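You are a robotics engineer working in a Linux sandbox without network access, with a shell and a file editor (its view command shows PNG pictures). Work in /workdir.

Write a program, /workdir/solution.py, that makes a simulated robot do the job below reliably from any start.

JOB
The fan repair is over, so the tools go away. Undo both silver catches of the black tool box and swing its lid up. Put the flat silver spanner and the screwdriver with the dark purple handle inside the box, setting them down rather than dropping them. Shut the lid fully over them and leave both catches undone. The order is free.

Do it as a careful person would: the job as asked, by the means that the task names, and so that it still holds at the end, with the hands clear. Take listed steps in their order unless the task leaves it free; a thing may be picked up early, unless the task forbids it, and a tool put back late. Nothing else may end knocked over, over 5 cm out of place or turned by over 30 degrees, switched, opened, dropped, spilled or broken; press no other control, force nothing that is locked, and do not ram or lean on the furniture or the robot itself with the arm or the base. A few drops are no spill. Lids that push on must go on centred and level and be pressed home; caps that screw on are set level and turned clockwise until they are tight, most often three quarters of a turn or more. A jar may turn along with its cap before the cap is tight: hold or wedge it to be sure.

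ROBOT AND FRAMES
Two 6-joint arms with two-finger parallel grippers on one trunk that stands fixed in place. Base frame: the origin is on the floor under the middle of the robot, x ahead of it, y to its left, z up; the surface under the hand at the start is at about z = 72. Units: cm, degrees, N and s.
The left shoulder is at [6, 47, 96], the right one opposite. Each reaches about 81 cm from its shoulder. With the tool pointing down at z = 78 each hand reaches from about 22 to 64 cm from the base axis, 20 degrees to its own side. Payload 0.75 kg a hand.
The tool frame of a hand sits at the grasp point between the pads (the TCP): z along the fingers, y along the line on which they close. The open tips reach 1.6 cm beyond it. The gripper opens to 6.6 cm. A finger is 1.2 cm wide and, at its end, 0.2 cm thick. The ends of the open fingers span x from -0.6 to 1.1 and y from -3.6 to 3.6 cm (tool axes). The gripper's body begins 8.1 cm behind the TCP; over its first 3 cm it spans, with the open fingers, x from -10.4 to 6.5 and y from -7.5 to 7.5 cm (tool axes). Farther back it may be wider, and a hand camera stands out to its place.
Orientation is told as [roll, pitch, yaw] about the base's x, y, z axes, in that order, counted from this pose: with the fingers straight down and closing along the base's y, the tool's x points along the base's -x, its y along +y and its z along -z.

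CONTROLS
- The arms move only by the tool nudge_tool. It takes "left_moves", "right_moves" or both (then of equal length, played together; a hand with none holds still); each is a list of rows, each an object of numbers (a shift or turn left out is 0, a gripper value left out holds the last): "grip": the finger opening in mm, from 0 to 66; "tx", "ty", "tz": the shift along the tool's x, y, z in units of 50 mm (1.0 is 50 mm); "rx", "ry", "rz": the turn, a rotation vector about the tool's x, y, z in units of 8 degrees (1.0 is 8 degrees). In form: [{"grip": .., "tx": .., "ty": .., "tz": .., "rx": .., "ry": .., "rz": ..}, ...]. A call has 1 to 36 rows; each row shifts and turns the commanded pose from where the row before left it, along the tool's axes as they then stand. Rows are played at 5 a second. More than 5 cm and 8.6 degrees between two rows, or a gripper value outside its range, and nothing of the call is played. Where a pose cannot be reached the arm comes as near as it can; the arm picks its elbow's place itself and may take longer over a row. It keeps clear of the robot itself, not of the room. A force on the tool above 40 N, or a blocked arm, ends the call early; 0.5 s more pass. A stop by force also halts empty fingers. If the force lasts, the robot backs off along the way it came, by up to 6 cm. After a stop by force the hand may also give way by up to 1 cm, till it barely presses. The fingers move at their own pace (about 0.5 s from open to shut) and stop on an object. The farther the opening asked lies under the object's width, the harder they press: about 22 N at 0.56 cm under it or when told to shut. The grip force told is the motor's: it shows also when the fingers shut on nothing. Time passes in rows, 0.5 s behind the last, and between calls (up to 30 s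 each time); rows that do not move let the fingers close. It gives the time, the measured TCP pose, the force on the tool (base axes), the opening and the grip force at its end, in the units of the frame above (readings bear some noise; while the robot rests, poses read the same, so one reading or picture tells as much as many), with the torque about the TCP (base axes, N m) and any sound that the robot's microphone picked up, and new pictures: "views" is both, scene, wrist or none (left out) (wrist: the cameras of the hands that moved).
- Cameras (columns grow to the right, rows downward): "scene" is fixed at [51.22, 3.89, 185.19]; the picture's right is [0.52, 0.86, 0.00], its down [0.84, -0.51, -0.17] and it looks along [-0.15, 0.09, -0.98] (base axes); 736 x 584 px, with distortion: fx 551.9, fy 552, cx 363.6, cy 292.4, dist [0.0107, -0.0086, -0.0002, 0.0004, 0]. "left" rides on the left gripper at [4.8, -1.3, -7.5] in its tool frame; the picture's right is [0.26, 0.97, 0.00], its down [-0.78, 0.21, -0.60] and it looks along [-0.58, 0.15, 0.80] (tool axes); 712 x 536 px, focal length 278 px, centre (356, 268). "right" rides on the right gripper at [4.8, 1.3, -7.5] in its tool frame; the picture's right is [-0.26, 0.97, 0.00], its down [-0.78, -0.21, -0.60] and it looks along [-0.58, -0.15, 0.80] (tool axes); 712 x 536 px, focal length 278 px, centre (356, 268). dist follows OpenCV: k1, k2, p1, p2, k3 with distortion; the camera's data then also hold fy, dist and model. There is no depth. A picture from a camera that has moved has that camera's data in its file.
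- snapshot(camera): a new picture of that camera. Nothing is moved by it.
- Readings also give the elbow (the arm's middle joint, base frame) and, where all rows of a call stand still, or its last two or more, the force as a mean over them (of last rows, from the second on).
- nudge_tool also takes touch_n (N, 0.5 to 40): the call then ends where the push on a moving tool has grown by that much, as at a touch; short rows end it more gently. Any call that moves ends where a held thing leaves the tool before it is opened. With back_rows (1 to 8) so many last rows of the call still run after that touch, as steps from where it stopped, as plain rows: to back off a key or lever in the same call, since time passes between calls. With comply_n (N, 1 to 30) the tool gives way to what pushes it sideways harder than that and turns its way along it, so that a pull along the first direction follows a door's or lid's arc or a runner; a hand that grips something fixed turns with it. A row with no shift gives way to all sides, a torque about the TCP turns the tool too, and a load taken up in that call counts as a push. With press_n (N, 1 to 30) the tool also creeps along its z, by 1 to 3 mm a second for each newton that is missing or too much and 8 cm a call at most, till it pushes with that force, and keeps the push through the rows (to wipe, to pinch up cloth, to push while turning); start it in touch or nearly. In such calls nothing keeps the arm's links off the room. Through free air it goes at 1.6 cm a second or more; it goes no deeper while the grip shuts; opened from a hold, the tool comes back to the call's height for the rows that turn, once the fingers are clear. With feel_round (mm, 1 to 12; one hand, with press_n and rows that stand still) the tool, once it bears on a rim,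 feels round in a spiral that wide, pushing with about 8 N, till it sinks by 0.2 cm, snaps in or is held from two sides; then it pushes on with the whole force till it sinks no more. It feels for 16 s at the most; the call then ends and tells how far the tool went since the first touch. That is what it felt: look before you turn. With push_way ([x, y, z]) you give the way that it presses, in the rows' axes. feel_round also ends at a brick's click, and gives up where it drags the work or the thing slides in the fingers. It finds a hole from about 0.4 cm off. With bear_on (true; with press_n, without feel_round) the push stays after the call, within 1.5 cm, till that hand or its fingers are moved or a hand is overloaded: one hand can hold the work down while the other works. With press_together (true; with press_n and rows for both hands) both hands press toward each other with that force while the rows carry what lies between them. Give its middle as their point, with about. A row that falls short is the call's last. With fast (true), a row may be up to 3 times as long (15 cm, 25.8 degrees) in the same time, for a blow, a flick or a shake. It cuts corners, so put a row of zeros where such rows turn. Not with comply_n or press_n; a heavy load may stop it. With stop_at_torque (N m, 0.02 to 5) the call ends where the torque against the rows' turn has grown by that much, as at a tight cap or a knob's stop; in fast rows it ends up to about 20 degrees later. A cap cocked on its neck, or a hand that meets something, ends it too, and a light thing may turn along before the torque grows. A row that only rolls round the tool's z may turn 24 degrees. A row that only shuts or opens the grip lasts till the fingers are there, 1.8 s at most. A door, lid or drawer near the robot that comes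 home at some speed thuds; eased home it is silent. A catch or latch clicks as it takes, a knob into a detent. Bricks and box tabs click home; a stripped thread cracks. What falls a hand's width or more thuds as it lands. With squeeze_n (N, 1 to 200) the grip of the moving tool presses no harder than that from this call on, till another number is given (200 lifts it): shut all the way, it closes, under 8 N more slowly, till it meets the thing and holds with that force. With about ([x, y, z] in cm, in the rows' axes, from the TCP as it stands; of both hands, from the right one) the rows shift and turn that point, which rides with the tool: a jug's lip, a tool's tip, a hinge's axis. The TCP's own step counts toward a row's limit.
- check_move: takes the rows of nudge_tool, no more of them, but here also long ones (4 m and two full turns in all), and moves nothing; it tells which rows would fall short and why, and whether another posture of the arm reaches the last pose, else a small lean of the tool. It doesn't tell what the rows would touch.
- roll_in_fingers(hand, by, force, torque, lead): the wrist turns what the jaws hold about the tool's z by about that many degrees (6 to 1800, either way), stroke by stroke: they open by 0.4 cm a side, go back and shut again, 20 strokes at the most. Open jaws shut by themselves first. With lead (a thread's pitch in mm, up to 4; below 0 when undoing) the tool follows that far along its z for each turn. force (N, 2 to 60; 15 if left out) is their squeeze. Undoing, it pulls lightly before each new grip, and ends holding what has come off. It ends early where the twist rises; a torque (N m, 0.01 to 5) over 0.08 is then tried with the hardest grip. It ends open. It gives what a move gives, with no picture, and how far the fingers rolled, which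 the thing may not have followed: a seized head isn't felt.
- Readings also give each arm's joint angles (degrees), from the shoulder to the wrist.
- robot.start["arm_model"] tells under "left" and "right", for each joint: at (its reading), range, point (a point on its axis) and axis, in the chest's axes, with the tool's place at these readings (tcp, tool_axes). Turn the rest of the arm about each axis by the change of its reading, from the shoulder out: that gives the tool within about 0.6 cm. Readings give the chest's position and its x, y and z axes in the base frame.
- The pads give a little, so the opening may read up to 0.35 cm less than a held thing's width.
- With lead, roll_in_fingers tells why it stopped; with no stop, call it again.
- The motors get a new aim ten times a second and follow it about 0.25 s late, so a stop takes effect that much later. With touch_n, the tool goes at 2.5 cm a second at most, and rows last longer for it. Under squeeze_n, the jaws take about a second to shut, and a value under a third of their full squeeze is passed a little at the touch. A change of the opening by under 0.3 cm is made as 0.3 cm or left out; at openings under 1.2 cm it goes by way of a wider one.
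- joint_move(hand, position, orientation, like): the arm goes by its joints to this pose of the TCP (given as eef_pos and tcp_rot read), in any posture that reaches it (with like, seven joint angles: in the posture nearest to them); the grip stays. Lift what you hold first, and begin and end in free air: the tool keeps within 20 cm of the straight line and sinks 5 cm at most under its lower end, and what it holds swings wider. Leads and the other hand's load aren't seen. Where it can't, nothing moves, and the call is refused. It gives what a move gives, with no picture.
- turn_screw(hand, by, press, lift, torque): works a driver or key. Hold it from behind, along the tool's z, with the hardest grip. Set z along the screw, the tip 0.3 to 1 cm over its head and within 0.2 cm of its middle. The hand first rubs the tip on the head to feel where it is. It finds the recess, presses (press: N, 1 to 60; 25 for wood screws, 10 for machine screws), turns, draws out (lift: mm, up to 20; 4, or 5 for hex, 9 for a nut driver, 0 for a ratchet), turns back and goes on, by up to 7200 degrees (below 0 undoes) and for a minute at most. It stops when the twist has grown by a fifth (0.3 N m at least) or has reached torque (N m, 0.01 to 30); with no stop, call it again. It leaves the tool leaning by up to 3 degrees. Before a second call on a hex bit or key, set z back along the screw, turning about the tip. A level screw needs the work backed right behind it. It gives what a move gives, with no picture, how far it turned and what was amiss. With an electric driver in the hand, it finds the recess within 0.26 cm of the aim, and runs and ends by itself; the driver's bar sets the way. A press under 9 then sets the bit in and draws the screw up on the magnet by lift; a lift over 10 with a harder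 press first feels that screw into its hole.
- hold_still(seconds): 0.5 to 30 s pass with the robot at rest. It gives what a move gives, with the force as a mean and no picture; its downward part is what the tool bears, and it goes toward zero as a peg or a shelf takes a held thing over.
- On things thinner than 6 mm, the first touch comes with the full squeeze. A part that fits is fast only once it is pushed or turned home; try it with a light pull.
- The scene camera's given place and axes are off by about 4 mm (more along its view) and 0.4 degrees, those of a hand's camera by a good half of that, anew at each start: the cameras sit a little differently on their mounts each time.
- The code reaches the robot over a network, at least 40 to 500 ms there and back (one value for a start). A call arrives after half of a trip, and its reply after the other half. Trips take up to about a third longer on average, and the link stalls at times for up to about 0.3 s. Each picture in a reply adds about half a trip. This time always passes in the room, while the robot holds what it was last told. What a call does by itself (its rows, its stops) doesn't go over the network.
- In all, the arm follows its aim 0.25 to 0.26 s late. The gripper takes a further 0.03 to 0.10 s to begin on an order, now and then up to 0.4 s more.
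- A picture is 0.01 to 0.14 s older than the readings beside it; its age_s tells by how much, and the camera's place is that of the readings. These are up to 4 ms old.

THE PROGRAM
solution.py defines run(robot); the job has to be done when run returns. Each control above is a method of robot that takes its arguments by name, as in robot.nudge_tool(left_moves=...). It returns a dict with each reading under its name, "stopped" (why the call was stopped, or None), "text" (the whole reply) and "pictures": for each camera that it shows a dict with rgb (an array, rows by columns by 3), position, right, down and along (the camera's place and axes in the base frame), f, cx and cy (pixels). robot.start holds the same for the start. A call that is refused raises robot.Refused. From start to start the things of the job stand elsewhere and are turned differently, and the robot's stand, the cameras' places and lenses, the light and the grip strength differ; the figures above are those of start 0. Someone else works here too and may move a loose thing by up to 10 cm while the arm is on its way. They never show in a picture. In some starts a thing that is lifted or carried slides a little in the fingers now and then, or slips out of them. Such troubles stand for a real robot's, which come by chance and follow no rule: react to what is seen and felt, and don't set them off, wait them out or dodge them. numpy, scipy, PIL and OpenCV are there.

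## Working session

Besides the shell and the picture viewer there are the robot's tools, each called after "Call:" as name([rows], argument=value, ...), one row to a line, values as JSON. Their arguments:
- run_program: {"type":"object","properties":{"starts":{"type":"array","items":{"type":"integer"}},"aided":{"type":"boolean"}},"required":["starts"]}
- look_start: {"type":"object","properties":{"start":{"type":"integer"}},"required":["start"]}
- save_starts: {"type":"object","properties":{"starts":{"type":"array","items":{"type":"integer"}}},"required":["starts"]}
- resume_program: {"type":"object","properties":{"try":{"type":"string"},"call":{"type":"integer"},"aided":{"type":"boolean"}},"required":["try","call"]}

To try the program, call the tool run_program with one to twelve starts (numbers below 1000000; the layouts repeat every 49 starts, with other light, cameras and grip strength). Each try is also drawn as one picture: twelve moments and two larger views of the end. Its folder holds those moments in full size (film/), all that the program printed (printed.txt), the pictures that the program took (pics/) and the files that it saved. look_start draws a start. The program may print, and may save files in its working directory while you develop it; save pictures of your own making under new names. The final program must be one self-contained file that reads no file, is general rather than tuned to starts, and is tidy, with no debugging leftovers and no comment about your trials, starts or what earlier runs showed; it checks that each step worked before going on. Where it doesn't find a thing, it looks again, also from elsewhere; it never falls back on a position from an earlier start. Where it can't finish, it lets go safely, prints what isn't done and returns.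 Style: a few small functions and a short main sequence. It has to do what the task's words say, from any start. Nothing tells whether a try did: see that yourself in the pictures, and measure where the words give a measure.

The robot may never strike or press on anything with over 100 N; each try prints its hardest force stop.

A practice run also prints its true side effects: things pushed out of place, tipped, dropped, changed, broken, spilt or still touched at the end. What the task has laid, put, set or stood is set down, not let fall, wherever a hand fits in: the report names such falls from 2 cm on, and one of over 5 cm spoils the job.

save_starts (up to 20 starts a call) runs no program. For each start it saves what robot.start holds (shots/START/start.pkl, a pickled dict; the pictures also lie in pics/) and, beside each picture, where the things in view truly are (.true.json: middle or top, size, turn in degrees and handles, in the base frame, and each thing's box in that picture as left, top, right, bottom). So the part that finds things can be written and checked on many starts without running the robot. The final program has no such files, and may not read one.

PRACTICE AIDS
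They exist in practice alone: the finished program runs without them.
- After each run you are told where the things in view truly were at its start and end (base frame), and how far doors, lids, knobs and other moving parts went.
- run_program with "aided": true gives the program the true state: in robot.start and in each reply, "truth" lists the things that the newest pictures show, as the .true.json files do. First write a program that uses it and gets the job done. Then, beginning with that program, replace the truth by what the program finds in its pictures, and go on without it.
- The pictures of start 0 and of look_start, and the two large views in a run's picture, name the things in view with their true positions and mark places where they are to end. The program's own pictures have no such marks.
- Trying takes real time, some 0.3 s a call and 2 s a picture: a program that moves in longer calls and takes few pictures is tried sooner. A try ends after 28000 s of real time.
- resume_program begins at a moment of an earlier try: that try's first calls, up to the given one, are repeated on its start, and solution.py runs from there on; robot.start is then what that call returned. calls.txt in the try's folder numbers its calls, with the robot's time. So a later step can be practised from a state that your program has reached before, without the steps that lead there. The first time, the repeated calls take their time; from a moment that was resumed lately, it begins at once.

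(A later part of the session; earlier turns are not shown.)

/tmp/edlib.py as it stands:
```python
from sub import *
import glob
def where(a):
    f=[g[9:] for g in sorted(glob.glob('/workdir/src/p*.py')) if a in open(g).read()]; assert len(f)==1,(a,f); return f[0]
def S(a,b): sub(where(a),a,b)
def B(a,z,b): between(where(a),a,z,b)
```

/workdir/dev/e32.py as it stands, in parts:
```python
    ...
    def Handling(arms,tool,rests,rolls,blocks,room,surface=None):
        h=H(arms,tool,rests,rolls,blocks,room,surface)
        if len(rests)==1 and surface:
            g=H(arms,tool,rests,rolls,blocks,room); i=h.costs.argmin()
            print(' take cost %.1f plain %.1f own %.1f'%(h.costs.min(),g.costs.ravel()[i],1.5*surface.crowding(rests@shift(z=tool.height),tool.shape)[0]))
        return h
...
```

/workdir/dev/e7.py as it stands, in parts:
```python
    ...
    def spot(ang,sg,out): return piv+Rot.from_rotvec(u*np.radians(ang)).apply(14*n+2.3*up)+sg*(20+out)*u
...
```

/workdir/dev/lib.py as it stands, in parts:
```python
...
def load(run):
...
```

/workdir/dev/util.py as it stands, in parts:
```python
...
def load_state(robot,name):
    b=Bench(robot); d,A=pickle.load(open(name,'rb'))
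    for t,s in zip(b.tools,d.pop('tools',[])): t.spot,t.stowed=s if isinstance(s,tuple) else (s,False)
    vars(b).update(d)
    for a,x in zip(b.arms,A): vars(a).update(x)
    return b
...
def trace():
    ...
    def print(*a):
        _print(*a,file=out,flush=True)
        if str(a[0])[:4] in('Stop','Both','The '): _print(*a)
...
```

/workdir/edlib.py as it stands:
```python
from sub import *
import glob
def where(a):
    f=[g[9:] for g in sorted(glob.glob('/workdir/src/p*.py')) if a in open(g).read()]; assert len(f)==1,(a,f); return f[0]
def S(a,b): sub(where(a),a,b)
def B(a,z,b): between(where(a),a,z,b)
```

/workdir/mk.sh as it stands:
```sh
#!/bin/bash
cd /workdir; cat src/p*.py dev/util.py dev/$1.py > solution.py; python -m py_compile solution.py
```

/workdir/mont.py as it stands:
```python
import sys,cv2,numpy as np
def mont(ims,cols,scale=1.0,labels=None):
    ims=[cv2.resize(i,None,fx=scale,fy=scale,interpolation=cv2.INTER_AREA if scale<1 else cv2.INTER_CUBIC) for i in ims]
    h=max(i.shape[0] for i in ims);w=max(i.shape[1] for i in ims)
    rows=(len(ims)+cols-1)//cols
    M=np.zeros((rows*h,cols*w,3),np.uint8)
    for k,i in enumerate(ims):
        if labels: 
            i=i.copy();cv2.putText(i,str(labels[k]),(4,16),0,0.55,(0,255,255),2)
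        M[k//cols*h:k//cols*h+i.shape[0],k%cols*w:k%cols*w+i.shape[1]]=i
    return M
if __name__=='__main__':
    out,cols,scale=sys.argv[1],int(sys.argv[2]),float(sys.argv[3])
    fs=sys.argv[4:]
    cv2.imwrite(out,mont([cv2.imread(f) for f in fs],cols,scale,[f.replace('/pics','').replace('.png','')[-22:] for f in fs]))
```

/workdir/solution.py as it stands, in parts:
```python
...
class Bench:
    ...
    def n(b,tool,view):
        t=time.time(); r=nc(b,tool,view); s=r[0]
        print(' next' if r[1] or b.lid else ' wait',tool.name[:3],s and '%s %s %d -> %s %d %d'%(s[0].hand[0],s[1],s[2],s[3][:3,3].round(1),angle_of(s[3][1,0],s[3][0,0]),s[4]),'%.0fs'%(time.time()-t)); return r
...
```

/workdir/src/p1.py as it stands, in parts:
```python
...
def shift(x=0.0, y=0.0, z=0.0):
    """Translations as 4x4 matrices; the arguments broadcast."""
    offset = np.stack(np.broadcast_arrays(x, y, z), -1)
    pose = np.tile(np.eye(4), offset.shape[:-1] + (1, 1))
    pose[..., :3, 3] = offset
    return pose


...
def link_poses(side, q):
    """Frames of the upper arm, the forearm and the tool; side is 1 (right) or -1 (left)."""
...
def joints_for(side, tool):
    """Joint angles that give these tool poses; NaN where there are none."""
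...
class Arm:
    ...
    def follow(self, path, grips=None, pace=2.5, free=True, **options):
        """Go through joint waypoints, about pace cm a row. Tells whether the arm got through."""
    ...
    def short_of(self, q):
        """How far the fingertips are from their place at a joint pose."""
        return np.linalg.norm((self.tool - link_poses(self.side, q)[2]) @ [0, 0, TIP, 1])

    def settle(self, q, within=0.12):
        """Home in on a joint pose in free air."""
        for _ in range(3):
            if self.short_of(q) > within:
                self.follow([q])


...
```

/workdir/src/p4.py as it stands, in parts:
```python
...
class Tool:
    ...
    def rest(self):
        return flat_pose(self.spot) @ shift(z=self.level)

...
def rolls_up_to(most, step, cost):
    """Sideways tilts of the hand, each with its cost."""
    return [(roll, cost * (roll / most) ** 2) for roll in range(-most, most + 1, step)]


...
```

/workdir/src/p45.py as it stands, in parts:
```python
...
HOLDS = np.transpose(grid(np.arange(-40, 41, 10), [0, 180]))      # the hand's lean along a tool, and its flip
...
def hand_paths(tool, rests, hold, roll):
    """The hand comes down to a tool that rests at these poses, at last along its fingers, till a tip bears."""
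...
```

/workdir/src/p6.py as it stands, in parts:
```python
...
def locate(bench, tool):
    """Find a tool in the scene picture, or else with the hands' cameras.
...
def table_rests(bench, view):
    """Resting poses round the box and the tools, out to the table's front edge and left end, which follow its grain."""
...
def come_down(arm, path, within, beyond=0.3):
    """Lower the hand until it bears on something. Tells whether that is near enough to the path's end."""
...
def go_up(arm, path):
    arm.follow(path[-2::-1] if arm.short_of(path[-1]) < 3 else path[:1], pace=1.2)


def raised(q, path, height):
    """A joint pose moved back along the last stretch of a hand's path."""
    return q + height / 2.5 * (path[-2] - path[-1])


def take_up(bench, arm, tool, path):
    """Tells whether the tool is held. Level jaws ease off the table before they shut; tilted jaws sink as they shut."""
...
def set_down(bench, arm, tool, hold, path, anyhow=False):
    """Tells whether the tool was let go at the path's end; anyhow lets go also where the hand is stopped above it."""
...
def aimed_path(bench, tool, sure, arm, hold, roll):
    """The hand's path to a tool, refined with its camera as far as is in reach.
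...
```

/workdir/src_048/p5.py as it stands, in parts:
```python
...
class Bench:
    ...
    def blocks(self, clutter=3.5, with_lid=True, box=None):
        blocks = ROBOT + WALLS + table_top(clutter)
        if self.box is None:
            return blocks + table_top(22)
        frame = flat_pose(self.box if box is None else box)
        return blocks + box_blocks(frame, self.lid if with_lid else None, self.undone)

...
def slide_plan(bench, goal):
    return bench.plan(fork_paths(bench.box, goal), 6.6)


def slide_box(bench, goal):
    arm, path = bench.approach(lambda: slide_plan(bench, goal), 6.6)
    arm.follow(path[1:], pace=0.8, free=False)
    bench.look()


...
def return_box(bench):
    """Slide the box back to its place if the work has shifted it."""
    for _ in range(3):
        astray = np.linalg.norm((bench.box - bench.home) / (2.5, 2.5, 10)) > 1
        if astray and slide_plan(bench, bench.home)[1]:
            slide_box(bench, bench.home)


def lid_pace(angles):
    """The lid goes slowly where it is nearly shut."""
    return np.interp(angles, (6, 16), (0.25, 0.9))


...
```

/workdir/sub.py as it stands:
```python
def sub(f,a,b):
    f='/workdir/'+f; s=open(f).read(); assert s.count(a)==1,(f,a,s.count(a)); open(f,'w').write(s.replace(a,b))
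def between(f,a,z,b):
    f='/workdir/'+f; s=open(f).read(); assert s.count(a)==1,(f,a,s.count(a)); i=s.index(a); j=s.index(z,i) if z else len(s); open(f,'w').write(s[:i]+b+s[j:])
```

```bash
cd /workdir && grep -v "^TEXT\|saved\|swing_by\|undo_catch" runs/052_start180/trace.txt | sed 's/err //; s/ ver .*//' | cut -c1-100 | sed -n 3,40p; tail -5 runs/052_start180/calls.txt
```

```text
 find spa None [51.3 27.1 81. ] 1.06
 find scr None [ 35.8  -3.5 270. ] 0.64
== find the tools [ 52.3  -11.35 186.25]
 find spa None [51.3 27.1 81. ] 1.06
 wait spa None 55s
 find scr None [ 35.8  -3.7 270. ] 0.64
 next scr r [  0 180] 30 -> [ 34. -26.  72.] -59 0 38s
 find scr r [ 35.2  -3.7 270. ] 1.22
   come_down r 185.8 [0.  0.3 0.4] gap 4.5 ner [50.8, 26.7, 72.4] -98.0 t1
   take_up r 187.0 [0.1 0.3 0.5] gap 4.5 ner [50.8, 26.7, 72.4] -98.0 t1
   take_up r 189.4 [ 0.1 -0.   0.2] gap 2.48 ner [50.8, 26.7, 72.4] -98.0 t1
   come_down r 202.6 [0.5 0.5 1.2] gap 2.48 ner [50.8, 26.7, 72.4] -98.0 t1
   set_down r 204.6 [0.2 0.1 0.1] gap 4.39 ner [50.8, 26.7, 72.4] -98.0 t1
 find scr r [ 34.6 -26.  300. ] 1.53
 wait scr r [-20 180] 15 -> [54.1 -9.6 72.4] 81 0 3s
 find spa None [51.3 27.1 81. ] 1.06
 wait spa None 13s
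== clear the tools out of the way [ 52.31 -11.35 186.18]
== undo the catches [ 52.3  -11.36 186.23]
 find spa None [51.3 27.1 81. ] 1.06
 wait spa None 23s
 find scr None [ 35.  -25.9 303. ] 0.82
 wait scr r [-20 180] 15 -> [54.1 -9.7 72.4] 81 0 8s
 find spa None [51.3 27.1 81. ] 1.06
 wait spa None 13s
 wait spa l [ 30 180] 0 -> [ 34. -12.  72.] 119 0 26s
MOVED tool box [ 51.9 -11.3  78.1] [ 55.7 -10.1  78.1] slide_box 344.5
   slide_box r 344.5 [-0.6  0.5 -0. ] gap 6.48 l 100.0 r 100.0 lid -0.0 box [55.7, -10.1, 78.1] -90.
   slide_box r 349.3 [-0.  -0.2 -0.5] gap 6.44 l 100.0 r 100.0 lid -0.0 box [55.7, -10.1, 78.1] -90.
 look [ 56.21 -10.18 179.19] 0 [0.88, 0.36]
 wait spa l [-10   0] 0 -> [34. -6. 72.] -100 0 17s
 find spa None [51.3 27.1 81. ] 1.06
 wait spa l [-20   0] 0 -> [34. -8. 72.] -100 0 17s
 find scr None [ 35.  -25.9 303. ] 0.77
 wait scr r [-20   0] 5 -> [ 58.2 -13.2  72.4] 74 0 7s
 look [ 56.72 -10.64 180.95] 105 [0.67, 0.88]
== open the lid [ 56.72 -10.64 180.95]
 find spa None [51.3 27.1 81. ] 1.05
165 661.9 s nudge_tool
166 667.5 s nudge_tool
167 674.2 s nudge_tool
168 674.3 s snapshot
169 674.6 s snapshot
```

```bash
cd /workdir && cat > /tmp/a.py <<'EOF'
exec(open('/workdir/dev/lib.py').read())
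exec(open('/workdir/dev/util.py').read())
class R: start=pickle.load(open(glob.glob('shots/0/start.pkl')[0],'rb'))
b=load_state(R,'runs/052_start167/s4.pkl'); t=b.tools[0]; print(t.spot, len(b.table_rests))
for rolls in (t.rolls,rolls_up_to(15,3,33)):
    h=Handling(b.arms,t,t.rest[None],rolls,b.blocks(-5),0.3)
    print([(HOLDS[i].tolist(),round(float(h.costs[0,i,0]),1),int(h.rolls[0,i,0])) for i in range(len(HOLDS)) if np.isfinite(h.costs[0,i,0])])
for lean in (-40,-30,30,40):
  for roll in (-9,9):
    print(lean,roll,joints_for(-1,hand_paths(t,t.rest,(lean,0),roll))[[0,-1]].round().tolist(),joints_for(-1,hand_paths(t,t.rest,(lean,180),roll))[-1].round())
b=load_state(R,'runs/052_start180/s6.pkl'); print(b.box,b.home)
for d in (0,-4,-6): print(d,slide_plan(b,b.home+(0,0,d))[0])
P=b.table_rests[:,:2,3]; print([(y,P[abs(P[:,1]-y)<1,0].min()) for y in (-20,-10,0,10,20)])
b=load_state(R,'runs/051_start131/s4.pkl');P=b.table_rests[:,:2,3]; print([(y,P[abs(P[:,1]-y)<1,0].min()) for y in (-20,-10,0,10,20)])
EOF
python /tmp/a.py; python - <<'EOF'
import cv2,numpy as np,glob
f=[sorted(glob.glob('/workdir/runs/052_start%d/pics/*_scene.png'%n))[6] for n in (180,167)]
cv2.imwrite('/workdir/v/a.png',np.hstack([cv2.imread(x) for x in f]))
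EOF
```

```text
[64.5  18.75 90.  ] 7538
[]
[([20, 0], 35.2, -15), ([20, 180], 35.2, -15), ([30, 0], 24.3, -12), ([30, 180], 24.3, -12), ([40, 0], 36.8, -15), ([40, 180], 36.7, -15)]
-40 -9 [[nan, nan, nan, nan, nan, nan], [nan, nan, nan, nan, nan, nan]] [nan nan nan nan nan nan]
-40 9 [[nan, nan, nan, nan, nan, nan], [nan, nan, nan, nan, nan, nan]] [nan nan nan nan nan nan]
-30 -9 [[nan, nan, nan, nan, nan, nan], [nan, nan, nan, nan, nan, nan]] [nan nan nan nan nan nan]
-30 9 [[nan, nan, nan, nan, nan, nan], [nan, nan, nan, nan, nan, nan]] [nan nan nan nan nan nan]
30 -9 [[17.0, 56.0, 41.0, 28.0, 67.0, 97.0], [nan, nan, nan, nan, nan, nan]] [nan nan nan nan nan nan]
30 9 [[nan, nan, nan, nan, nan, nan], [nan, nan, nan, nan, nan, nan]] [nan nan nan nan nan nan]
40 -9 [[14.0, 56.0, 46.0, 41.0, 65.0, 87.0], [nan, nan, nan, nan, nan, nan]] [nan nan nan nan nan nan]
40 9 [[nan, nan, nan, nan, nan, nan], [nan, nan, nan, nan, nan, nan]] [nan nan nan nan nan nan]
[ 56.9  -10.68 181.42] [ 52.3  -11.35 186.24]
0 inf
-4 inf
-6 1.5301015949487078
[(-20, np.float64(34.0)), (-10, np.float64(34.0)), (0, np.float64(34.0)), (10, np.float64(34.0)), (20, np.float64(34.0))]
[(-20, np.float64(34.0)), (-10, np.float64(34.0)), (0, np.float64(34.0)), (10, np.float64(34.0)), (20, np.float64(34.0))]
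```

View /workdir/v/a.png

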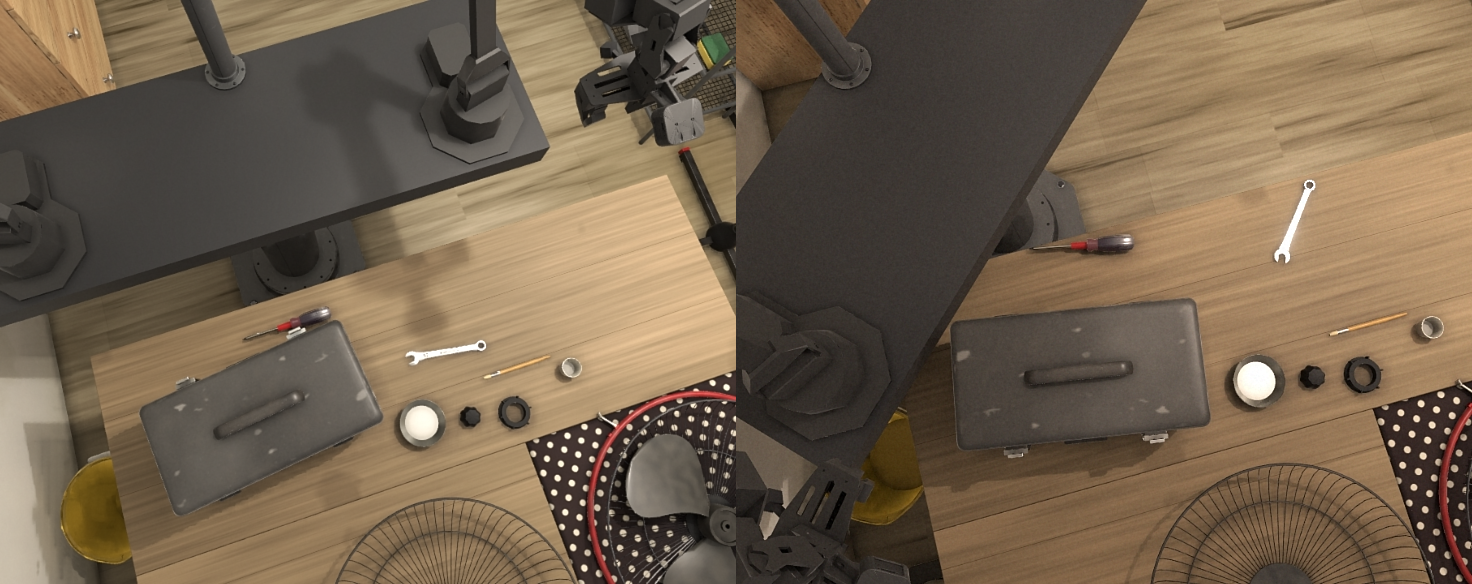

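```bash
cd /workdir && cat > /tmp/a.py <<'EOF'
import glob,re,numpy as np,collections
R=[]
for f in sorted(glob.glob('runs/0[45]*/trace.txt')):
    if int(f[5:8])<43 or f[5:8] in('050','051'): continue
    cur=None
    for l in open(f):
        m=re.match(r' next spa (\w) \[\s*(\S+)\s+(\S+)\] (\S+) ->',l)
        if m: cur=dict(f=f[5:-10],h=m[1],lean=int(m[2]),roll=int(m[4]),z=[]); continue
        if l.startswith(' next'): cur=None
        m=re.match(r'\s+(take_up|come_down) \w \S+ err \[\s*(\S+)\s+(\S+)\s+(\S+)\s*\] gap (\S+) ner \[(\S+), (\S+), ',l)
        if m and cur and 'gap' not in cur:
            cur['z'].append(float(m[4]))
            if m[1]=='come_down': cur['d']=np.hypot(float(m[6])-6,float(m[7])-(47 if cur['h']=='l' else -47))
            elif float(m[5])<2.6: cur['gap']=float(m[5]); R.append(cur)
C=collections.defaultdict(list)
for r in R: C[abs(r['roll'])].append(r['gap']>0.5)
print({k:(sum(v),len(v)) for k,v in C.items()})
for r in R:
    if r['gap']<0.5 or abs(r['roll'])>=6 or r.get('d',0)>60: print(r['f'],r['lean'],r['roll'],round(r.get('d',0)),r['z'],r['gap'])
EOF
python /tmp/a.py
```

```text
{0: (89, 99), 6: (2, 4), 3: (11, 12), 9: (0, 1)}
043_start26 20 0 63 [0.1, 0.1, 0.1] 1.24
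043_start33 20 0 64 [0.2, 0.2, 0.1] 0.0
043_start33 20 0 64 [0.3, 0.3, 0.2] 1.26
045_start58 0 0 39 [0.6, 0.0, 0.0] 0.0
045_start60 0 -6 40 [0.4, 0.0, -0.0] 0.0
046_start64 10 0 61 [0.1, -0.0, 0.1] 1.26
046_start69 40 -3 67 [0.4, -0.1, 0.0] 1.8
046_start69 10 0 54 [0.4, 0.1, 0.2] 0.0
046_start70 -20 0 57 [0.4, 0.3, 0.2] 0.0
046_start84 20 0 69 [0.5, 0.4, 0.0] 0.0
046_start84 20 0 63 [0.4, -0.1, -0.1] 1.25
047_start118 -30 6 64 [0.3, 0.0, 0.1] 1.25
047_start118 20 0 67 [0.1, -0.2, -0.0] 0.0
047_start118 30 3 67 [0.3, 0.0, -0.3] 0.0
047_start118 30 6 68 [0.1, 0.2, 0.1] 1.26
047_start75 -20 3 62 [0.2, 0.0, -0.0] 1.24
048_start116 0 0 34 [0.5, 0.0, 0.1] 0.0
048_start120 20 0 64 [0.3, -0.2, -0.3] 1.26
048_start120 20 0 63 [0.1, 0.2, -0.1] 1.26
048_start120 20 0 62 [0.2, 0.2, -0.1] 1.26
048_start121 30 0 65 [0.2, -0.1, -0.1] 1.26
048_start126 10 0 32 [0.2, -0.1, 0.1] 0.0
048_start98 -10 0 32 [0.2, 0.2, 0.1] 0.0
048_start98 40 9 32 [1.0, 0.2, 0.2] 0.0
052_start136 10 0 38 [0.2, 0.1, 0.1] 0.0
052_start167 20 -6 64 [0.3, 0.2, 0.2] 0.0
052_start173 -30 0 67 [0.4, 0.2, 0.1] 1.24
```

```bash
cd /workdir && cat > /tmp/ed.py <<'EOF'
from edlib import *
B('def come_down(','def go_up(','''def come_down(arm, path, within, depths=(0.3,)):
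    """Lower the hand, to these depths beyond the path's end, until it bears. Tells whether that is near the end."""
    if arm.follow(path[1:-1], pace=1.5) and arm.short_of(path[-2]) < 1.3:
        arm.settle(path[-2], 0.15)
        for goal in (raised(path[-1], path, -depth) for depth in depths):
            if not arm.follow([goal], pace=0.5, free=False) or (arm.tool - link_poses(arm.side, goal)[2])[Z, 3] > 0.35:
                break
        if arm.short_of(path[-1]) < within:
            return True
    arm.jams.append(arm.tool)
    return False


''')
S('come_down(arm, path, 1.15, 0.3 + deeper)','come_down(arm, path, 1.15, np.add((0.3, 0.6, 0.9), deeper))')
B('def return_box(','def lid_pace(','''def return_box(bench):
    """Slide the box back if the work has shifted it; the jaws may only reach it twisted the other way."""
    for _ in range(3):
        off = bench.box - bench.home
        goals = [bench.home] * bool(np.linalg.norm(off / (2.5, 2.5, 10)) > 1)
        goals += [bench.home + (0, 0, off[2] + np.sign(off[2]))] * bool(np.hypot(*off[:2]) > 3 and abs(off[2]) < 15)
        goals = [goal for goal in goals if slide_plan(bench, goal)[1]]
        if goals:
            slide_box(bench, goals[0])


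''')
EOF
PYTHONPATH=/workdir python /tmp/ed.py; awk 'length>120' src/p*.py
cat > dev/e33.py <<'EOF'
def run(robot):
    trace(); b=load_state(robot,'/workdir/runs/052_start167/s1.pkl'); t=b.tools[0]; arm=b.arms[0]; home=t.rest
    for roll in (-6,-6,-9,-9,-12,-12,-15,-15):
        t.misses=0; locate(b,t)
        h=Handling([arm],t,t.rest[None],[(roll,0)],b.blocks(-5),0.3)
        if not np.isfinite(h.costs).any(): print('RES',roll,'no way',t.spot); continue
        hold=HOLDS[h.costs.argmin()]; src=aimed_path(b,t,True,arm,hold,roll)
        ok=take_up(b,arm,t,src); print('RES',roll,hold,t.spot.round(1),ok,arm.gap)
        if ok: set_down(b,arm,t,hold,joints_for(-1,hand_paths(t,shift(-0.3)@home,hold,roll)) if roll<-6 else src,True)
EOF
./mk.sh e33; grep "saved s1" runs/052_start167/trace.txt; sed -n 40,48p runs/052_start167/calls.txt | tr '\n' ';'
```

```text
saved s1 t 114.2
40 152.0 s nudge_tool;41 155.2 s nudge_tool;42 161.2 s nudge_tool;43 161.3 s snapshot;44 171.8 s snapshot;45 191.9 s nudge_tool;46 193.5 s nudge_tool;47 195.9 s nudge_tool;48 197.2 s nudge_tool;
```

```bash
cd /workdir && sed -n 28,36p runs/052_start167/calls.txt | tr '\n' ';'
```

```text
28 114.2 s nudge_tool;29 114.3 s snapshot;30 114.6 s snapshot;31 120.0 s snapshot;32 121.3 s snapshot;33 122.6 s snapshot;34 142.0 s nudge_tool;35 143.6 s nudge_tool;36 146.1 s nudge_tool;
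```

Call:
resume_program(try="052_start167", call=32, aided=true)

```text
start 167: the program ran to its end; ended at 375 s after 111 calls; force stops 0; side effects: none; picture: runs/053_start167/film.png
truly, at the start (base frame, cm): left tool box catch middle [40.0, -42.2, 84.3], turned to 0.0 degrees (shut 0.0, open 100.0); right tool box catch middle [58.2, -29.1, 84.3], turned to 0.0 degrees (shut 0.0, open 100.0); tool box lid middle [42.6, -26.5, 88.7], turned to -0.0 degrees (shut 0.0, open 105.0); spanner middle [63.1, 18.9, 72.4], turned -83.0 degrees; tool box middle [42.6, -26.5, 78.1], turned 36.0 degrees; cross-head screwdriver middle [30.4, -5.6, 73.5], turned -146.0 degrees
truly, at the end (base frame, cm): left tool box catch middle [40.0, -42.2, 84.3], turned to 0.0 degrees (shut 0.0, open 100.0); right tool box catch middle [58.2, -29.1, 84.3], turned to 0.0 degrees (shut 0.0, open 100.0); tool box lid middle [42.6, -26.5, 88.7], turned to -0.0 degrees (shut 0.0, open 105.0); spanner middle [67.3, 18.4, 72.4], turned -88.0 degrees; tool box middle [42.6, -26.5, 78.1], turned 36.0 degrees; cross-head screwdriver middle [30.4, -5.6, 73.5], turned -146.0 degrees
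truly, parts that move: left tool box catch turns from 0 (shut) to 100 (open) degrees: 0 at the start, 0 to 0 on the way, 0 at the end; right tool box catch turns from 0 (shut) to 100 (open) degrees: 0 at the start, 0 to 0 on the way, 0 at the end; tool box lid turns from 0 (shut) to 105 (open) degrees: -0 at the start, -0 to -0 on the way, -0 at the end; right table drawer slides from 0 (shut) to 300 (open) mm: 0 at the start, 0 to 0 on the way, 0 at the end; rim ring clip turns from 0 (shut) to 80 (open) degrees: 80 at the start, 80 to 80 on the way, 80 at the end
```

```bash
cd /workdir && grep "RES\|come_down\|take_up" runs/053_start167/trace.txt | sed 's/err //; s/ ver .*//; s/ ner//' | cut -c1-84 | head -60
```

```text
   come_down l 135.7 [ 0.1 -0.   0.2] gap 3.33 [63.1, 18.9, 72.4] -83.0 t1
   come_down l 137.1 [ 0.2 -0.   0.5] gap 3.33 [63.1, 18.9, 72.4] -83.0 t1
   take_up l 138.3 [-0.  0.  0.] gap 3.3 [63.1, 18.9, 72.4] -83.0 t1
   take_up l 139.6 [-0.1 -0.  -0. ] gap 1.22 [63.3, 18.9, 72.4] -83.0 t1
RES -6 [30  0] [62.9 19.  96. ] True 1.22
   come_down l 151.1 [ 0.1 -0.1  0.2] gap 1.22 [63.4, 18.8, 72.4] -84.0 t1
   come_down l 179.2 [0.1 0.  0.2] gap 3.34 [63.5, 18.8, 72.4] -83.0 t1
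   come_down l 180.6 [ 0.3 -0.   0.6] gap 3.34 [63.5, 18.8, 72.4] -83.0 t1
   take_up l 181.8 [-0. -0.  0.] gap 3.38 [63.5, 18.8, 72.4] -83.0 t1
   take_up l 183.1 [ 0.  -0.  -0.1] gap 1.23 [63.9, 18.8, 72.4] -84.0 t1
RES -6 [30  0] [63.1 19.  96. ] True 1.23
   come_down l 196.1 [ 0.1 -0.   0.3] gap 1.23 [63.6, 18.8, 72.4] -84.0 t1
   come_down l 223.1 [ 0.  -0.1  0.3] gap 3.33 [63.7, 18.7, 72.4] -84.0 t1
   come_down l 224.5 [ 0.2 -0.1  0.6] gap 3.36 [63.7, 18.7, 72.4] -84.0 t1
   take_up l 225.7 [0.1 0.  0.1] gap 3.3 [63.7, 18.7, 72.4] -84.0 t1
   take_up l 227.0 [ 0.2 -0.   0.1] gap 1.22 [64.1, 18.8, 72.4] -84.0 t1
RES -9 [20  0] [63.4 19.  96. ] True 1.22
   come_down l 238.6 [ 0.1 -0.1  0.4] gap 1.22 [63.2, 18.4, 72.4] -83.0 t1
   come_down l 267.2 [0.2 0.  0.4] gap 3.34 [63.2, 18.4, 72.4] -83.0 t1
   take_up l 268.4 [0.2 0.1 0. ] gap 3.33 [63.2, 18.4, 72.4] -83.0 t1
   take_up l 269.6 [ 0.2  0.  -0. ] gap 1.23 [63.7, 18.5, 72.4] -84.0 t1
RES -9 [20  0] [62.9 18.7 96. ] True 1.22
   come_down l 280.0 [ 0.2 -0.1  0.3] gap 1.22 [63.2, 18.3, 72.4] -83.0 t1
   come_down l 305.9 [ 0.  -0.2  0.4] gap 3.3 [63.4, 18.2, 72.4] -83.0 t1
   take_up l 307.1 [ 0.2 -0.1  0.2] gap 3.3 [63.4, 18.2, 72.4] -83.0 t1
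   take_up l 309.6 [0.  0.1 0.3] gap 0.0 [64.2, 18.3, 72.4] -85.0 t1
RES -12 [20  0] [63.2 18.5 96. ] False 0.0
   come_down l 334.5 [ 0.4 -0.   0.4] gap 3.31 [64.2, 18.3, 72.4] -85.0 t1
   take_up l 335.7 [0.3 0.  0.2] gap 3.3 [64.2, 18.3, 72.4] -85.0 t1
   take_up l 338.1 [-0.1  0.1  0. ] gap 0.0 [66.3, 18.4, 72.4] -85.0 t1
RES -12 [20  0] [63.9 18.6 96. ] False 0.0
   come_down l 361.7 [0.2 0.1 0.4] gap 3.33 [66.3, 18.4, 72.4] -85.0 t1
   take_up l 362.9 [0.3 0.1 0.3] gap 3.3 [66.3, 18.4, 72.4] -85.0 t1
   take_up l 365.4 [-0.1 -0.2 -0. ] gap 0.0 [67.3, 18.4, 72.4] -88.0 t1
RES -15 [30  0] [65.9 18.8 96. ] False 0.0
RES -15 no way [67.   18.25 90.  ]
```

```bash
cd /workdir && cat src/p*.py > solution.py && python -m py_compile solution.py && wc -l solution.py && awk 'length>120' solution.py | wc -l && grep -n "truth\|open(\|pickle\|trace\|start [0-9]" solution.py; grep -n "print(" solution.py | cut -c1-140; python - <<'EOF'
import ast,re
src=open('/workdir/solution.py').read(); t=ast.parse(src)
names=[n.name for n in ast.walk(t) if isinstance(n,(ast.FunctionDef,ast.ClassDef))]+[x.id for n in t.body if isinstance(n,ast.Assign) for x in ast.walk(n.targets[0]) if isinstance(x,ast.Name)]
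print([n for n in names if len(re.findall(r'\b'+n+r'\b',src))<2])
EOF
md5sum solution.py
```

```text
1413 solution.py
0
61:    turn = np.degrees(np.arccos(np.clip((np.trace(step, axis1=-2, axis2=-1) - 2) / 2, -1, 1)))
1325:        print(f"Not done: the {tool.name} slipped into the box and could not be laid down anew.")
1396:            print(f"The {arm.hand} hand is not clear: {trouble}")
1410:            print(f"Stopped: {trouble}. Not done: {', '.join(name for name, _ in STEPS[done:])}.")
1413:    print("Both tools are in the box, the lid is shut and the catches are undone.")
['run']
a5afb7a5b1f9731af31041c29904529f  solution.py
```

Call:
run_program(starts=[40,41,42,43,44,45,46,47,48,216,229,245])

```text
start 40: the program ran to its end; ended at 462 s after 143 calls; force stops 0; side effects: none; picture: runs/054_start40/film.png
truly, at the start (base frame, cm): left tool box catch middle [39.6, 1.2, 84.3], turned to 0.0 degrees (shut 0.0, open 100.0); right tool box catch middle [39.6, -21.2, 84.3], turned to 0.0 degrees (shut 0.0, open 100.0); tool box lid middle [50.8, -10.0, 88.7], turned to -0.0 degrees (shut 0.0, open 105.0); spanner middle [35.4, 32.5, 72.4], turned 152.0 degrees; tool box middle [50.9, -10.0, 78.1], turned -90.0 degrees; cross-head screwdriver middle [27.8, 4.9, 73.5], turned 96.0 degrees
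truly, at the end (base frame, cm): left tool box catch middle [38.2, 0.3, 81.4], turned to 100.0 degrees (shut 0.0, open 100.0); right tool box catch middle [39.0, -22.1, 81.4], turned to 100.0 degrees (shut 0.0, open 100.0); tool box lid middle [51.0, -10.5, 88.7], turned to -0.0 degrees (shut 0.0, open 105.0); spanner middle [54.5, -11.8, 72.8], turned 63.0 degrees; tool box middle [51.1, -10.5, 78.1], turned -88.0 degrees; cross-head screwdriver middle [51.7, -9.5, 74.7], turned 151.0 degrees
truly, parts that move: left tool box catch turns from 0 (shut) to 100 (open) degrees: 0 at the start, 0 to 100 on the way, 100 at the end; right tool box catch turns from 0 (shut) to 100 (open) degrees: 0 at the start, 0 to 100 on the way, 100 at the end; tool box lid turns from 0 (shut) to 105 (open) degrees: -0 at the start, -0 to 105 on the way, -0 at the end; right table drawer slides from 0 (shut) to 300 (open) mm: 0 at the start, 0 to 0 on the way, 0 at the end; left table drawer slides from 0 (shut) to 300 (open) mm: 0 at the start, 0 to 0 on the way, 0 at the end; rim ring clip turns from 0 (shut) to 80 (open) degrees: 80 at the start, 80 to 80 on the way, 80 at the end
Both tools are in the box, the lid is shut and the catches are undone.

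start 41: the program ran to its end; ended at 472 s after 147 calls; force stops 0; side effects: none; picture: runs/054_start41/film.png
truly, at the start (base frame, cm): left tool box catch middle [45.2, 4.8, 84.3], turned to 0.0 degrees (shut 0.0, open 100.0); right tool box catch middle [45.0, -17.6, 84.3], turned to 0.0 degrees (shut 0.0, open 100.0); tool box lid middle [56.3, -6.5, 88.7], turned to -0.0 degrees (shut 0.0, open 105.0); spanner middle [35.8, 33.4, 72.4], turned -29.0 degrees; tool box middle [56.4, -6.5, 78.1], turned -91.0 degrees; cross-head screwdriver middle [34.7, -3.4, 73.5], turned -93.0 degrees
truly, at the end (base frame, cm): left tool box catch middle [43.8, 3.8, 81.4], turned to 100.0 degrees (shut 0.0, open 100.0); right tool box catch middle [44.1, -18.6, 81.4], turned to 100.0 degrees (shut 0.0, open 100.0); tool box lid middle [56.4, -7.2, 88.7], turned to -0.0 degrees (shut 0.0, open 105.0); spanner middle [59.5, -8.6, 72.8], turned -119.0 degrees; tool box middle [56.5, -7.2, 78.1], turned -89.0 degrees; cross-head screwdriver middle [60.3, -13.7, 73.5], turned -104.0 degrees
truly, parts that move: left tool box catch turns from 0 (shut) to 100 (open) degrees: 0 at the start, 0 to 100 on the way, 100 at the end; right tool box catch turns from 0 (shut) to 100 (open) degrees: 0 at the start, 0 to 100 on the way, 100 at the end; tool box lid turns from 0 (shut) to 105 (open) degrees: -0 at the start, -0 to 105 on the way, -0 at the end; right table drawer slides from 0 (shut) to 300 (open) mm: 0 at the start, 0 to 0 on the way, 0 at the end
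Both tools are in the box, the lid is shut and the catches are undone.

start 42: the program ran to its end; ended at 398 s after 111 calls; force stops 0; side effects: none; picture: runs/054_start42/film.png
truly, at the start (base frame, cm): left tool box catch middle [35.8, 10.9, 84.3], turned to 0.0 degrees (shut 0.0, open 100.0); right tool box catch middle [36.3, -11.5, 84.3], turned to 0.0 degrees (shut 0.0, open 100.0); tool box lid middle [47.2, 0.0, 88.7], turned to -0.0 degrees (shut 0.0, open 105.0); spanner middle [31.4, 29.5, 72.4], turned 8.0 degrees; tool box middle [47.3, 0.0, 78.1], turned -89.0 degrees; cross-head screwdriver middle [26.2, 10.0, 73.5], turned -87.0 degrees
truly, at the end (base frame, cm): left tool box catch middle [34.4, 11.8, 81.4], turned to 100.0 degrees (shut 0.0, open 100.0); right tool box catch middle [34.5, -10.6, 81.4], turned to 100.0 degrees (shut 0.0, open 100.0); tool box lid middle [46.9, 0.7, 88.7], turned to -0.0 degrees (shut 0.0, open 105.0); spanner middle [50.4, -1.2, 72.8], turned 61.0 degrees; tool box middle [47.0, 0.7, 78.1], turned -90.0 degrees; cross-head screwdriver middle [48.3, -5.6, 74.3], turned -88.0 degrees
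truly, parts that move: left tool box catch turns from 0 (shut) to 100 (open) degrees: 0 at the start, 0 to 100 on the way, 100 at the end; right tool box catch turns from 0 (shut) to 100 (open) degrees: 0 at the start, 0 to 100 on the way, 100 at the end; tool box lid turns from 0 (shut) to 105 (open) degrees: -0 at the start, -0 to 105 on the way, -0 at the end; right table drawer slides from 0 (shut) to 300 (open) mm: 0 at the start, 0 to 0 on the way, 0 at the end; left table drawer slides from 0 (shut) to 300 (open) mm: 0 at the start, 0 to 0 on the way, 0 at the end
Both tools are in the box, the lid is shut and the catches are undone.

start 43: the program ran to its end; ended at 471 s after 143 calls; force stops 0; side effects: none; picture: runs/054_start43/film.png
truly, at the start (base frame, cm): left tool box catch middle [44.6, 11.2, 84.3], turned to 0.0 degrees (shut 0.0, open 100.0); right tool box catch middle [44.6, -11.2, 84.3], turned to 0.0 degrees (shut 0.0, open 100.0); tool box lid middle [55.8, 0.0, 88.7], turned to -0.0 degrees (shut 0.0, open 105.0); spanner middle [40.2, 35.8, 72.4], turned 158.0 degrees; tool box middle [55.9, 0.0, 78.1], turned -90.0 degrees; cross-head screwdriver middle [34.9, 9.4, 73.5], turned 140.0 degrees
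truly, at the end (base frame, cm): left tool box catch middle [43.7, 12.0, 81.4], turned to 100.0 degrees (shut 0.0, open 100.0); right tool box catch middle [43.3, -10.4, 81.4], turned to 100.0 degrees (shut 0.0, open 100.0); tool box lid middle [73.6, 0.2, 93.8], turned to 105.0 degrees (shut 0.0, open 105.0); spanner middle [56.5, 1.4, 72.8], turned 164.0 degrees; tool box middle [56.0, 0.5, 78.1], turned -91.0 degrees; cross-head screwdriver middle [56.4, -4.2, 73.7], turned 105.0 degrees
truly, parts that move: left tool box catch turns from 0 (shut) to 100 (open) degrees: 0 at the start, 0 to 100 on the way, 100 at the end; right tool box catch turns from 0 (shut) to 100 (open) degrees: 0 at the start, 0 to 100 on the way, 100 at the end; tool box lid turns from 0 (shut) to 105 (open) degrees: -0 at the start, -0 to 105 on the way, 105 at the end; right table drawer slides from 0 (shut) to 300 (open) mm: 0 at the start, 0 to 0 on the way, 0 at the end; rim ring clip turns from 0 (shut) to 80 (open) degrees: 80 at the start, 80 to 80 on the way, 80 at the end
Stopped: the tool box is out of reach. Not done: shut the lid.

start 44: the program ran to its end; ended at 586 s after 157 calls; force stops 0; side effects: none; picture: runs/054_start44/film.png
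truly, at the start (base frame, cm): left tool box catch middle [33.1, -4.6, 84.3], turned to 0.0 degrees (shut 0.0, open 100.0); right tool box catch middle [37.0, -26.7, 84.3], turned to 0.0 degrees (shut 0.0, open 100.0); tool box lid middle [46.1, -13.7, 88.7], turned to -0.0 degrees (shut 0.0, open 105.0); spanner middle [45.8, 22.0, 72.4], turned 61.0 degrees; tool box middle [46.2, -13.7, 78.1], turned -80.0 degrees; cross-head screwdriver middle [24.3, -10.1, 73.5], turned -90.0 degrees
truly, at the end (base frame, cm): left tool box catch middle [32.9, -4.1, 81.4], turned to 100.0 degrees (shut 0.0, open 100.0); right tool box catch middle [35.7, -26.3, 81.4], turned to 100.0 degrees (shut 0.0, open 100.0); tool box lid middle [46.6, -13.6, 88.7], turned to -0.0 degrees (shut 0.0, open 105.0); spanner middle [50.1, -13.1, 72.8], turned 68.0 degrees; tool box middle [46.7, -13.6, 78.1], turned -83.0 degrees; cross-head screwdriver middle [47.1, -11.5, 74.7], turned 156.0 degrees
truly, parts that move: left tool box catch turns from 0 (shut) to 100 (open) degrees: 0 at the start, 0 to 100 on the way, 100 at the end; right tool box catch turns from 0 (shut) to 100 (open) degrees: 0 at the start, 0 to 100 on the way, 100 at the end; tool box lid turns from 0 (shut) to 105 (open) degrees: -0 at the start, -0 to 105 on the way, -0 at the end; rim ring clip turns from 0 (shut) to 80 (open) degrees: 80 at the start, 80 to 80 on the way, 80 at the end
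Both tools are in the box, the lid is shut and the catches are undone.

start 45: the program ran to its end; ended at 589 s after 163 calls; force stops 0; side effects: none; picture: runs/054_start45/film.png
truly, at the start (base frame, cm): left tool box catch middle [34.6, 1.2, 84.3], turned to 0.0 degrees (shut 0.0, open 100.0); right tool box catch middle [34.6, -21.2, 84.3], turned to 0.0 degrees (shut 0.0, open 100.0); tool box lid middle [45.8, -10.0, 88.7], turned to -0.0 degrees (shut 0.0, open 105.0); spanner middle [33.3, 29.2, 72.4], turned -26.0 degrees; tool box middle [45.9, -10.0, 78.1], turned -90.0 degrees; cross-head screwdriver middle [24.6, 11.6, 73.5], turned 57.0 degrees
truly, at the end (base frame, cm): left tool box catch middle [32.4, 1.6, 81.4], turned to 100.0 degrees (shut 0.0, open 100.0); right tool box catch middle [31.6, -20.8, 81.4], turned to 100.0 degrees (shut 0.0, open 100.0); tool box lid middle [44.4, -10.0, 88.7], turned to -0.0 degrees (shut 0.0, open 105.0); tool box middle [44.5, -10.0, 78.1], turned -92.0 degrees; cross-head screwdriver middle [46.2, -17.3, 73.6], turned -90.0 degrees
truly, parts that move: left tool box catch turns from 0 (shut) to 100 (open) degrees: 0 at the start, 0 to 100 on the way, 100 at the end; right tool box catch turns from 0 (shut) to 100 (open) degrees: 0 at the start, 0 to 100 on the way, 100 at the end; tool box lid turns from 0 (shut) to 105 (open) degrees: -0 at the start, -0 to 105 on the way, -0 at the end
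Not done: the spanner slipped into the box and could not be laid down anew.
Both tools are in the box, the lid is shut and the catches are undone.

start 46: the program ran to its end; ended at 450 s after 138 calls; force stops 0; side effects: none; picture: runs/054_start46/film.png
truly, at the start (base frame, cm): left tool box catch middle [42.6, 11.3, 84.3], turned to 0.0 degrees (shut 0.0, open 100.0); right tool box catch middle [41.8, -11.1, 84.3], turned to 0.0 degrees (shut 0.0, open 100.0); tool box lid middle [53.4, -0.3, 88.7], turned to -0.0 degrees (shut 0.0, open 105.0); spanner middle [35.2, 28.5, 72.4], turned 14.0 degrees; tool box middle [53.5, -0.3, 78.1], turned -92.0 degrees; cross-head screwdriver middle [33.5, 1.7, 73.5], turned -115.0 degrees
truly, at the end (base frame, cm): left tool box catch middle [41.1, 10.4, 81.4], turned to 100.0 degrees (shut 0.0, open 100.0); right tool box catch middle [40.7, -12.0, 81.4], turned to 100.0 degrees (shut 0.0, open 100.0); tool box lid middle [53.3, -1.0, 88.7], turned to -0.0 degrees (shut 0.0, open 105.0); spanner middle [53.5, 0.2, 72.8], turned 166.0 degrees; tool box middle [53.4, -1.0, 78.1], turned -91.0 degrees; cross-head screwdriver middle [56.3, -4.1, 74.8], turned -104.0 degrees
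truly, parts that move: left tool box catch turns from 0 (shut) to 100 (open) degrees: 0 at the start, 0 to 100 on the way, 100 at the end; right tool box catch turns from 0 (shut) to 100 (open) degrees: 0 at the start, 0 to 100 on the way, 100 at the end; tool box lid turns from 0 (shut) to 105 (open) degrees: -0 at the start, -0 to 105 on the way, -0 at the end; right table drawer slides from 0 (shut) to 300 (open) mm: 0 at the start, 0 to 0 on the way, 0 at the end; left table drawer slides from 0 (shut) to 300 (open) mm: 0 at the start, 0 to 0 on the way, 0 at the end
Both tools are in the box, the lid is shut and the catches are undone.

start 47: the program ran to its end; ended at 447 s after 135 calls; force stops 0; side effects: none; picture: runs/054_start47/film.png
truly, at the start (base frame, cm): left tool box catch middle [37.2, -1.5, 84.3], turned to 0.0 degrees (shut 0.0, open 100.0); right tool box catch middle [36.6, -23.9, 84.3], turned to 0.0 degrees (shut 0.0, open 100.0); tool box lid middle [48.1, -13.0, 88.7], turned to -0.0 degrees (shut 0.0, open 105.0); spanner middle [42.8, 20.1, 72.4], turned -64.0 degrees; tool box middle [48.2, -13.0, 78.1], turned -91.0 degrees; cross-head screwdriver middle [30.5, -4.2, 73.5], turned 81.0 degrees
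truly, at the end (base frame, cm): left tool box catch middle [35.1, -1.8, 81.4], turned to 100.0 degrees (shut 0.0, open 100.0); right tool box catch middle [34.7, -24.2, 81.4], turned to 100.0 degrees (shut 0.0, open 100.0); tool box lid middle [47.3, -13.2, 88.7], turned to -0.0 degrees (shut 0.0, open 105.0); spanner middle [50.8, -13.4, 72.8], turned 60.0 degrees; tool box middle [47.4, -13.2, 78.1], turned -91.0 degrees; cross-head screwdriver middle [50.1, -17.4, 74.3], turned -105.0 degrees
truly, parts that move: left tool box catch turns from 0 (shut) to 100 (open) degrees: 0 at the start, 0 to 100 on the way, 100 at the end; right tool box catch turns from 0 (shut) to 100 (open) degrees: 0 at the start, 0 to 100 on the way, 100 at the end; tool box lid turns from 0 (shut) to 105 (open) degrees: -0 at the start, -0 to 105 on the way, -0 at the end; right table drawer slides from 0 (shut) to 300 (open) mm: 0 at the start, 0 to 0 on the way, 0 at the end; left table drawer slides from 0 (shut) to 300 (open) mm: 0 at the start, 0 to 0 on the way, 0 at the end; rim ring clip turns from 0 (shut) to 80 (open) degrees: 80 at the start, 80 to 80 on the way, 80 at the end
Both tools are in the box, the lid is shut and the catches are undone.

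start 48: the program ran to its end; ended at 944 s after 256 calls; force stops 0; side effects: spanner was dropped, not set down; picture: runs/054_start48/film.png
truly, at the start (base frame, cm): left tool box catch middle [39.6, 1.2, 84.3], turned to 0.0 degrees (shut 0.0, open 100.0); right tool box catch middle [39.6, -21.2, 84.3], turned to 0.0 degrees (shut 0.0, open 100.0); tool box lid middle [50.8, -10.0, 88.7], turned to -0.0 degrees (shut 0.0, open 105.0); spanner middle [43.2, 22.9, 72.4], turned 26.0 degrees; tool box middle [50.9, -10.0, 78.1], turned -90.0 degrees; cross-head screwdriver middle [33.4, 5.8, 73.5], turned -97.0 degrees
truly, at the end (base frame, cm): left tool box catch middle [37.4, 0.5, 81.4], turned to 100.0 degrees (shut 0.0, open 100.0); right tool box catch middle [38.2, -21.9, 81.4], turned to 100.0 degrees (shut 0.0, open 100.0); tool box lid middle [67.9, -9.7, 93.8], turned to 105.0 degrees (shut 0.0, open 105.0); spanner middle [57.4, -0.8, 72.8], turned 93.0 degrees; tool box middle [50.3, -10.3, 78.1], turned -88.0 degrees; cross-head screwdriver middle [50.8, -7.3, 73.7], turned 151.0 degrees
truly, parts that move: left tool box catch turns from 0 (shut) to 100 (open) degrees: 0 at the start, 0 to 100 on the way, 100 at the end; right tool box catch turns from 0 (shut) to 100 (open) degrees: 0 at the start, 0 to 100 on the way, 100 at the end; tool box lid turns from 0 (shut) to 105 (open) degrees: -0 at the start, -0 to 105 on the way, 105 at the end; right table drawer slides from 0 (shut) to 300 (open) mm: 0 at the start, 0 to 0 on the way, 0 at the end
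Stopped: the spanner could not be brought into the box. Not done: put the tools in, shut the lid.

start 216: the program ran to its end; ended at 581 s after 185 calls; force stops 0; side effects: none; picture: runs/054_start216/film.png
truly, at the start (base frame, cm): left tool box catch middle [40.0, -42.2, 84.3], turned to 0.0 degrees (shut 0.0, open 100.0); right tool box catch middle [58.2, -29.1, 84.3], turned to 0.0 degrees (shut 0.0, open 100.0); tool box lid middle [42.6, -26.5, 88.7], turned to -0.0 degrees (shut 0.0, open 105.0); spanner middle [63.1, 18.9, 72.4], turned -83.0 degrees; tool box middle [42.6, -26.5, 78.1], turned 36.0 degrees; cross-head screwdriver middle [30.4, -5.6, 73.5], turned -146.0 degrees
truly, at the end (base frame, cm): left tool box catch middle [40.9, -43.2, 81.4], turned to 100.0 degrees (shut 0.0, open 100.0); right tool box catch middle [59.1, -30.0, 81.4], turned to 100.0 degrees (shut 0.0, open 100.0); tool box lid middle [42.7, -26.5, 88.7], turned to -0.0 degrees (shut 0.0, open 105.0); spanner middle [39.6, -23.9, 72.8], turned 8.0 degrees; tool box middle [42.7, -26.5, 78.1], turned 36.0 degrees; cross-head screwdriver middle [45.9, -22.2, 74.2], turned 22.0 degrees
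truly, parts that move: left tool box catch turns from 0 (shut) to 100 (open) degrees: 0 at the start, 0 to 100 on the way, 100 at the end; right tool box catch turns from 0 (shut) to 100 (open) degrees: 0 at the start, 0 to 100 on the way, 100 at the end; tool box lid turns from 0 (shut) to 105 (open) degrees: -0 at the start, -0 to 105 on the way, -0 at the end
Both tools are in the box, the lid is shut and the catches are undone.

start 229: the program ran to its end; ended at 721 s after 188 calls; force stops 0; side effects: spanner on the floor; spanner was dropped, not set down; picture: runs/054_start229/film.png
truly, at the start (base frame, cm): left tool box catch middle [39.4, -1.5, 84.3], turned to 0.0 degrees (shut 0.0, open 100.0); right tool box catch middle [42.0, -23.7, 84.3], turned to 0.0 degrees (shut 0.0, open 100.0); tool box lid middle [51.8, -11.3, 88.7], turned to -0.0 degrees (shut 0.0, open 105.0); spanner middle [50.8, 26.7, 72.4], turned -98.0 degrees; tool box middle [51.9, -11.3, 78.1], turned -83.0 degrees; cross-head screwdriver middle [35.0, -3.9, 73.5], turned -90.0 degrees
truly, at the end (base frame, cm): left tool box catch middle [38.4, -1.6, 81.4], turned to 100.0 degrees (shut 0.0, open 100.0); right tool box catch middle [41.0, -23.9, 81.4], turned to 100.0 degrees (shut 0.0, open 100.0); tool box lid middle [69.6, -9.2, 93.8], turned to 105.0 degrees (shut 0.0, open 105.0); tool box middle [52.1, -11.3, 78.1], turned -83.0 degrees; cross-head screwdriver middle [55.7, -16.9, 73.7], turned -83.0 degrees
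truly, parts that move: left tool box catch turns from 0 (shut) to 100 (open) degrees: 0 at the start, 0 to 100 on the way, 100 at the end; right tool box catch turns from 0 (shut) to 100 (open) degrees: 0 at the start, 0 to 100 on the way, 100 at the end; tool box lid turns from 0 (shut) to 105 (open) degrees: -0 at the start, -0 to 105 on the way, 105 at the end; rim ring clip turns from 0 (shut) to 80 (open) degrees: 80 at the start, 80 to 80 on the way, 80 at the end
Stopped: the spanner could not be brought into the box. Not done: put the tools in, shut the lid.

start 245: the program ran to its end; ended at 559 s after 172 calls; force stops 0; side effects: none; picture: runs/054_start245/film.png
truly, at the start (base frame, cm): left tool box catch middle [34.6, 1.2, 84.3], turned to 0.0 degrees (shut 0.0, open 100.0); right tool box catch middle [34.6, -21.2, 84.3], turned to 0.0 degrees (shut 0.0, open 100.0); tool box lid middle [45.8, -10.0, 88.7], turned to -0.0 degrees (shut 0.0, open 105.0); spanner middle [35.7, 32.0, 72.4], turned -126.0 degrees; tool box middle [45.9, -10.0, 78.1], turned -90.0 degrees; cross-head screwdriver middle [27.9, -8.3, 73.5], turned -88.0 degrees
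truly, at the end (base frame, cm): left tool box catch middle [32.5, 0.8, 81.4], turned to 100.0 degrees (shut 0.0, open 100.0); right tool box catch middle [32.8, -21.5, 81.4], turned to 100.0 degrees (shut 0.0, open 100.0); tool box lid middle [45.1, -10.2, 88.7], turned to -0.0 degrees (shut 0.0, open 105.0); tool box middle [45.2, -10.2, 78.1], turned -89.0 degrees; cross-head screwdriver middle [47.4, -14.0, 74.3], turned -104.0 degrees
truly, parts that move: left tool box catch turns from 0 (shut) to 100 (open) degrees: 0 at the start, 0 to 100 on the way, 100 at the end; right tool box catch turns from 0 (shut) to 100 (open) degrees: 0 at the start, 0 to 100 on the way, 100 at the end; tool box lid turns from 0 (shut) to 105 (open) degrees: -0 at the start, -0 to 105 on the way, -0 at the end; rim ring clip turns from 0 (shut) to 80 (open) degrees: 80 at the start, 80 to 80 on the way, 80 at the end
Both tools are in the box, the lid is shut and the catches are undone.
```

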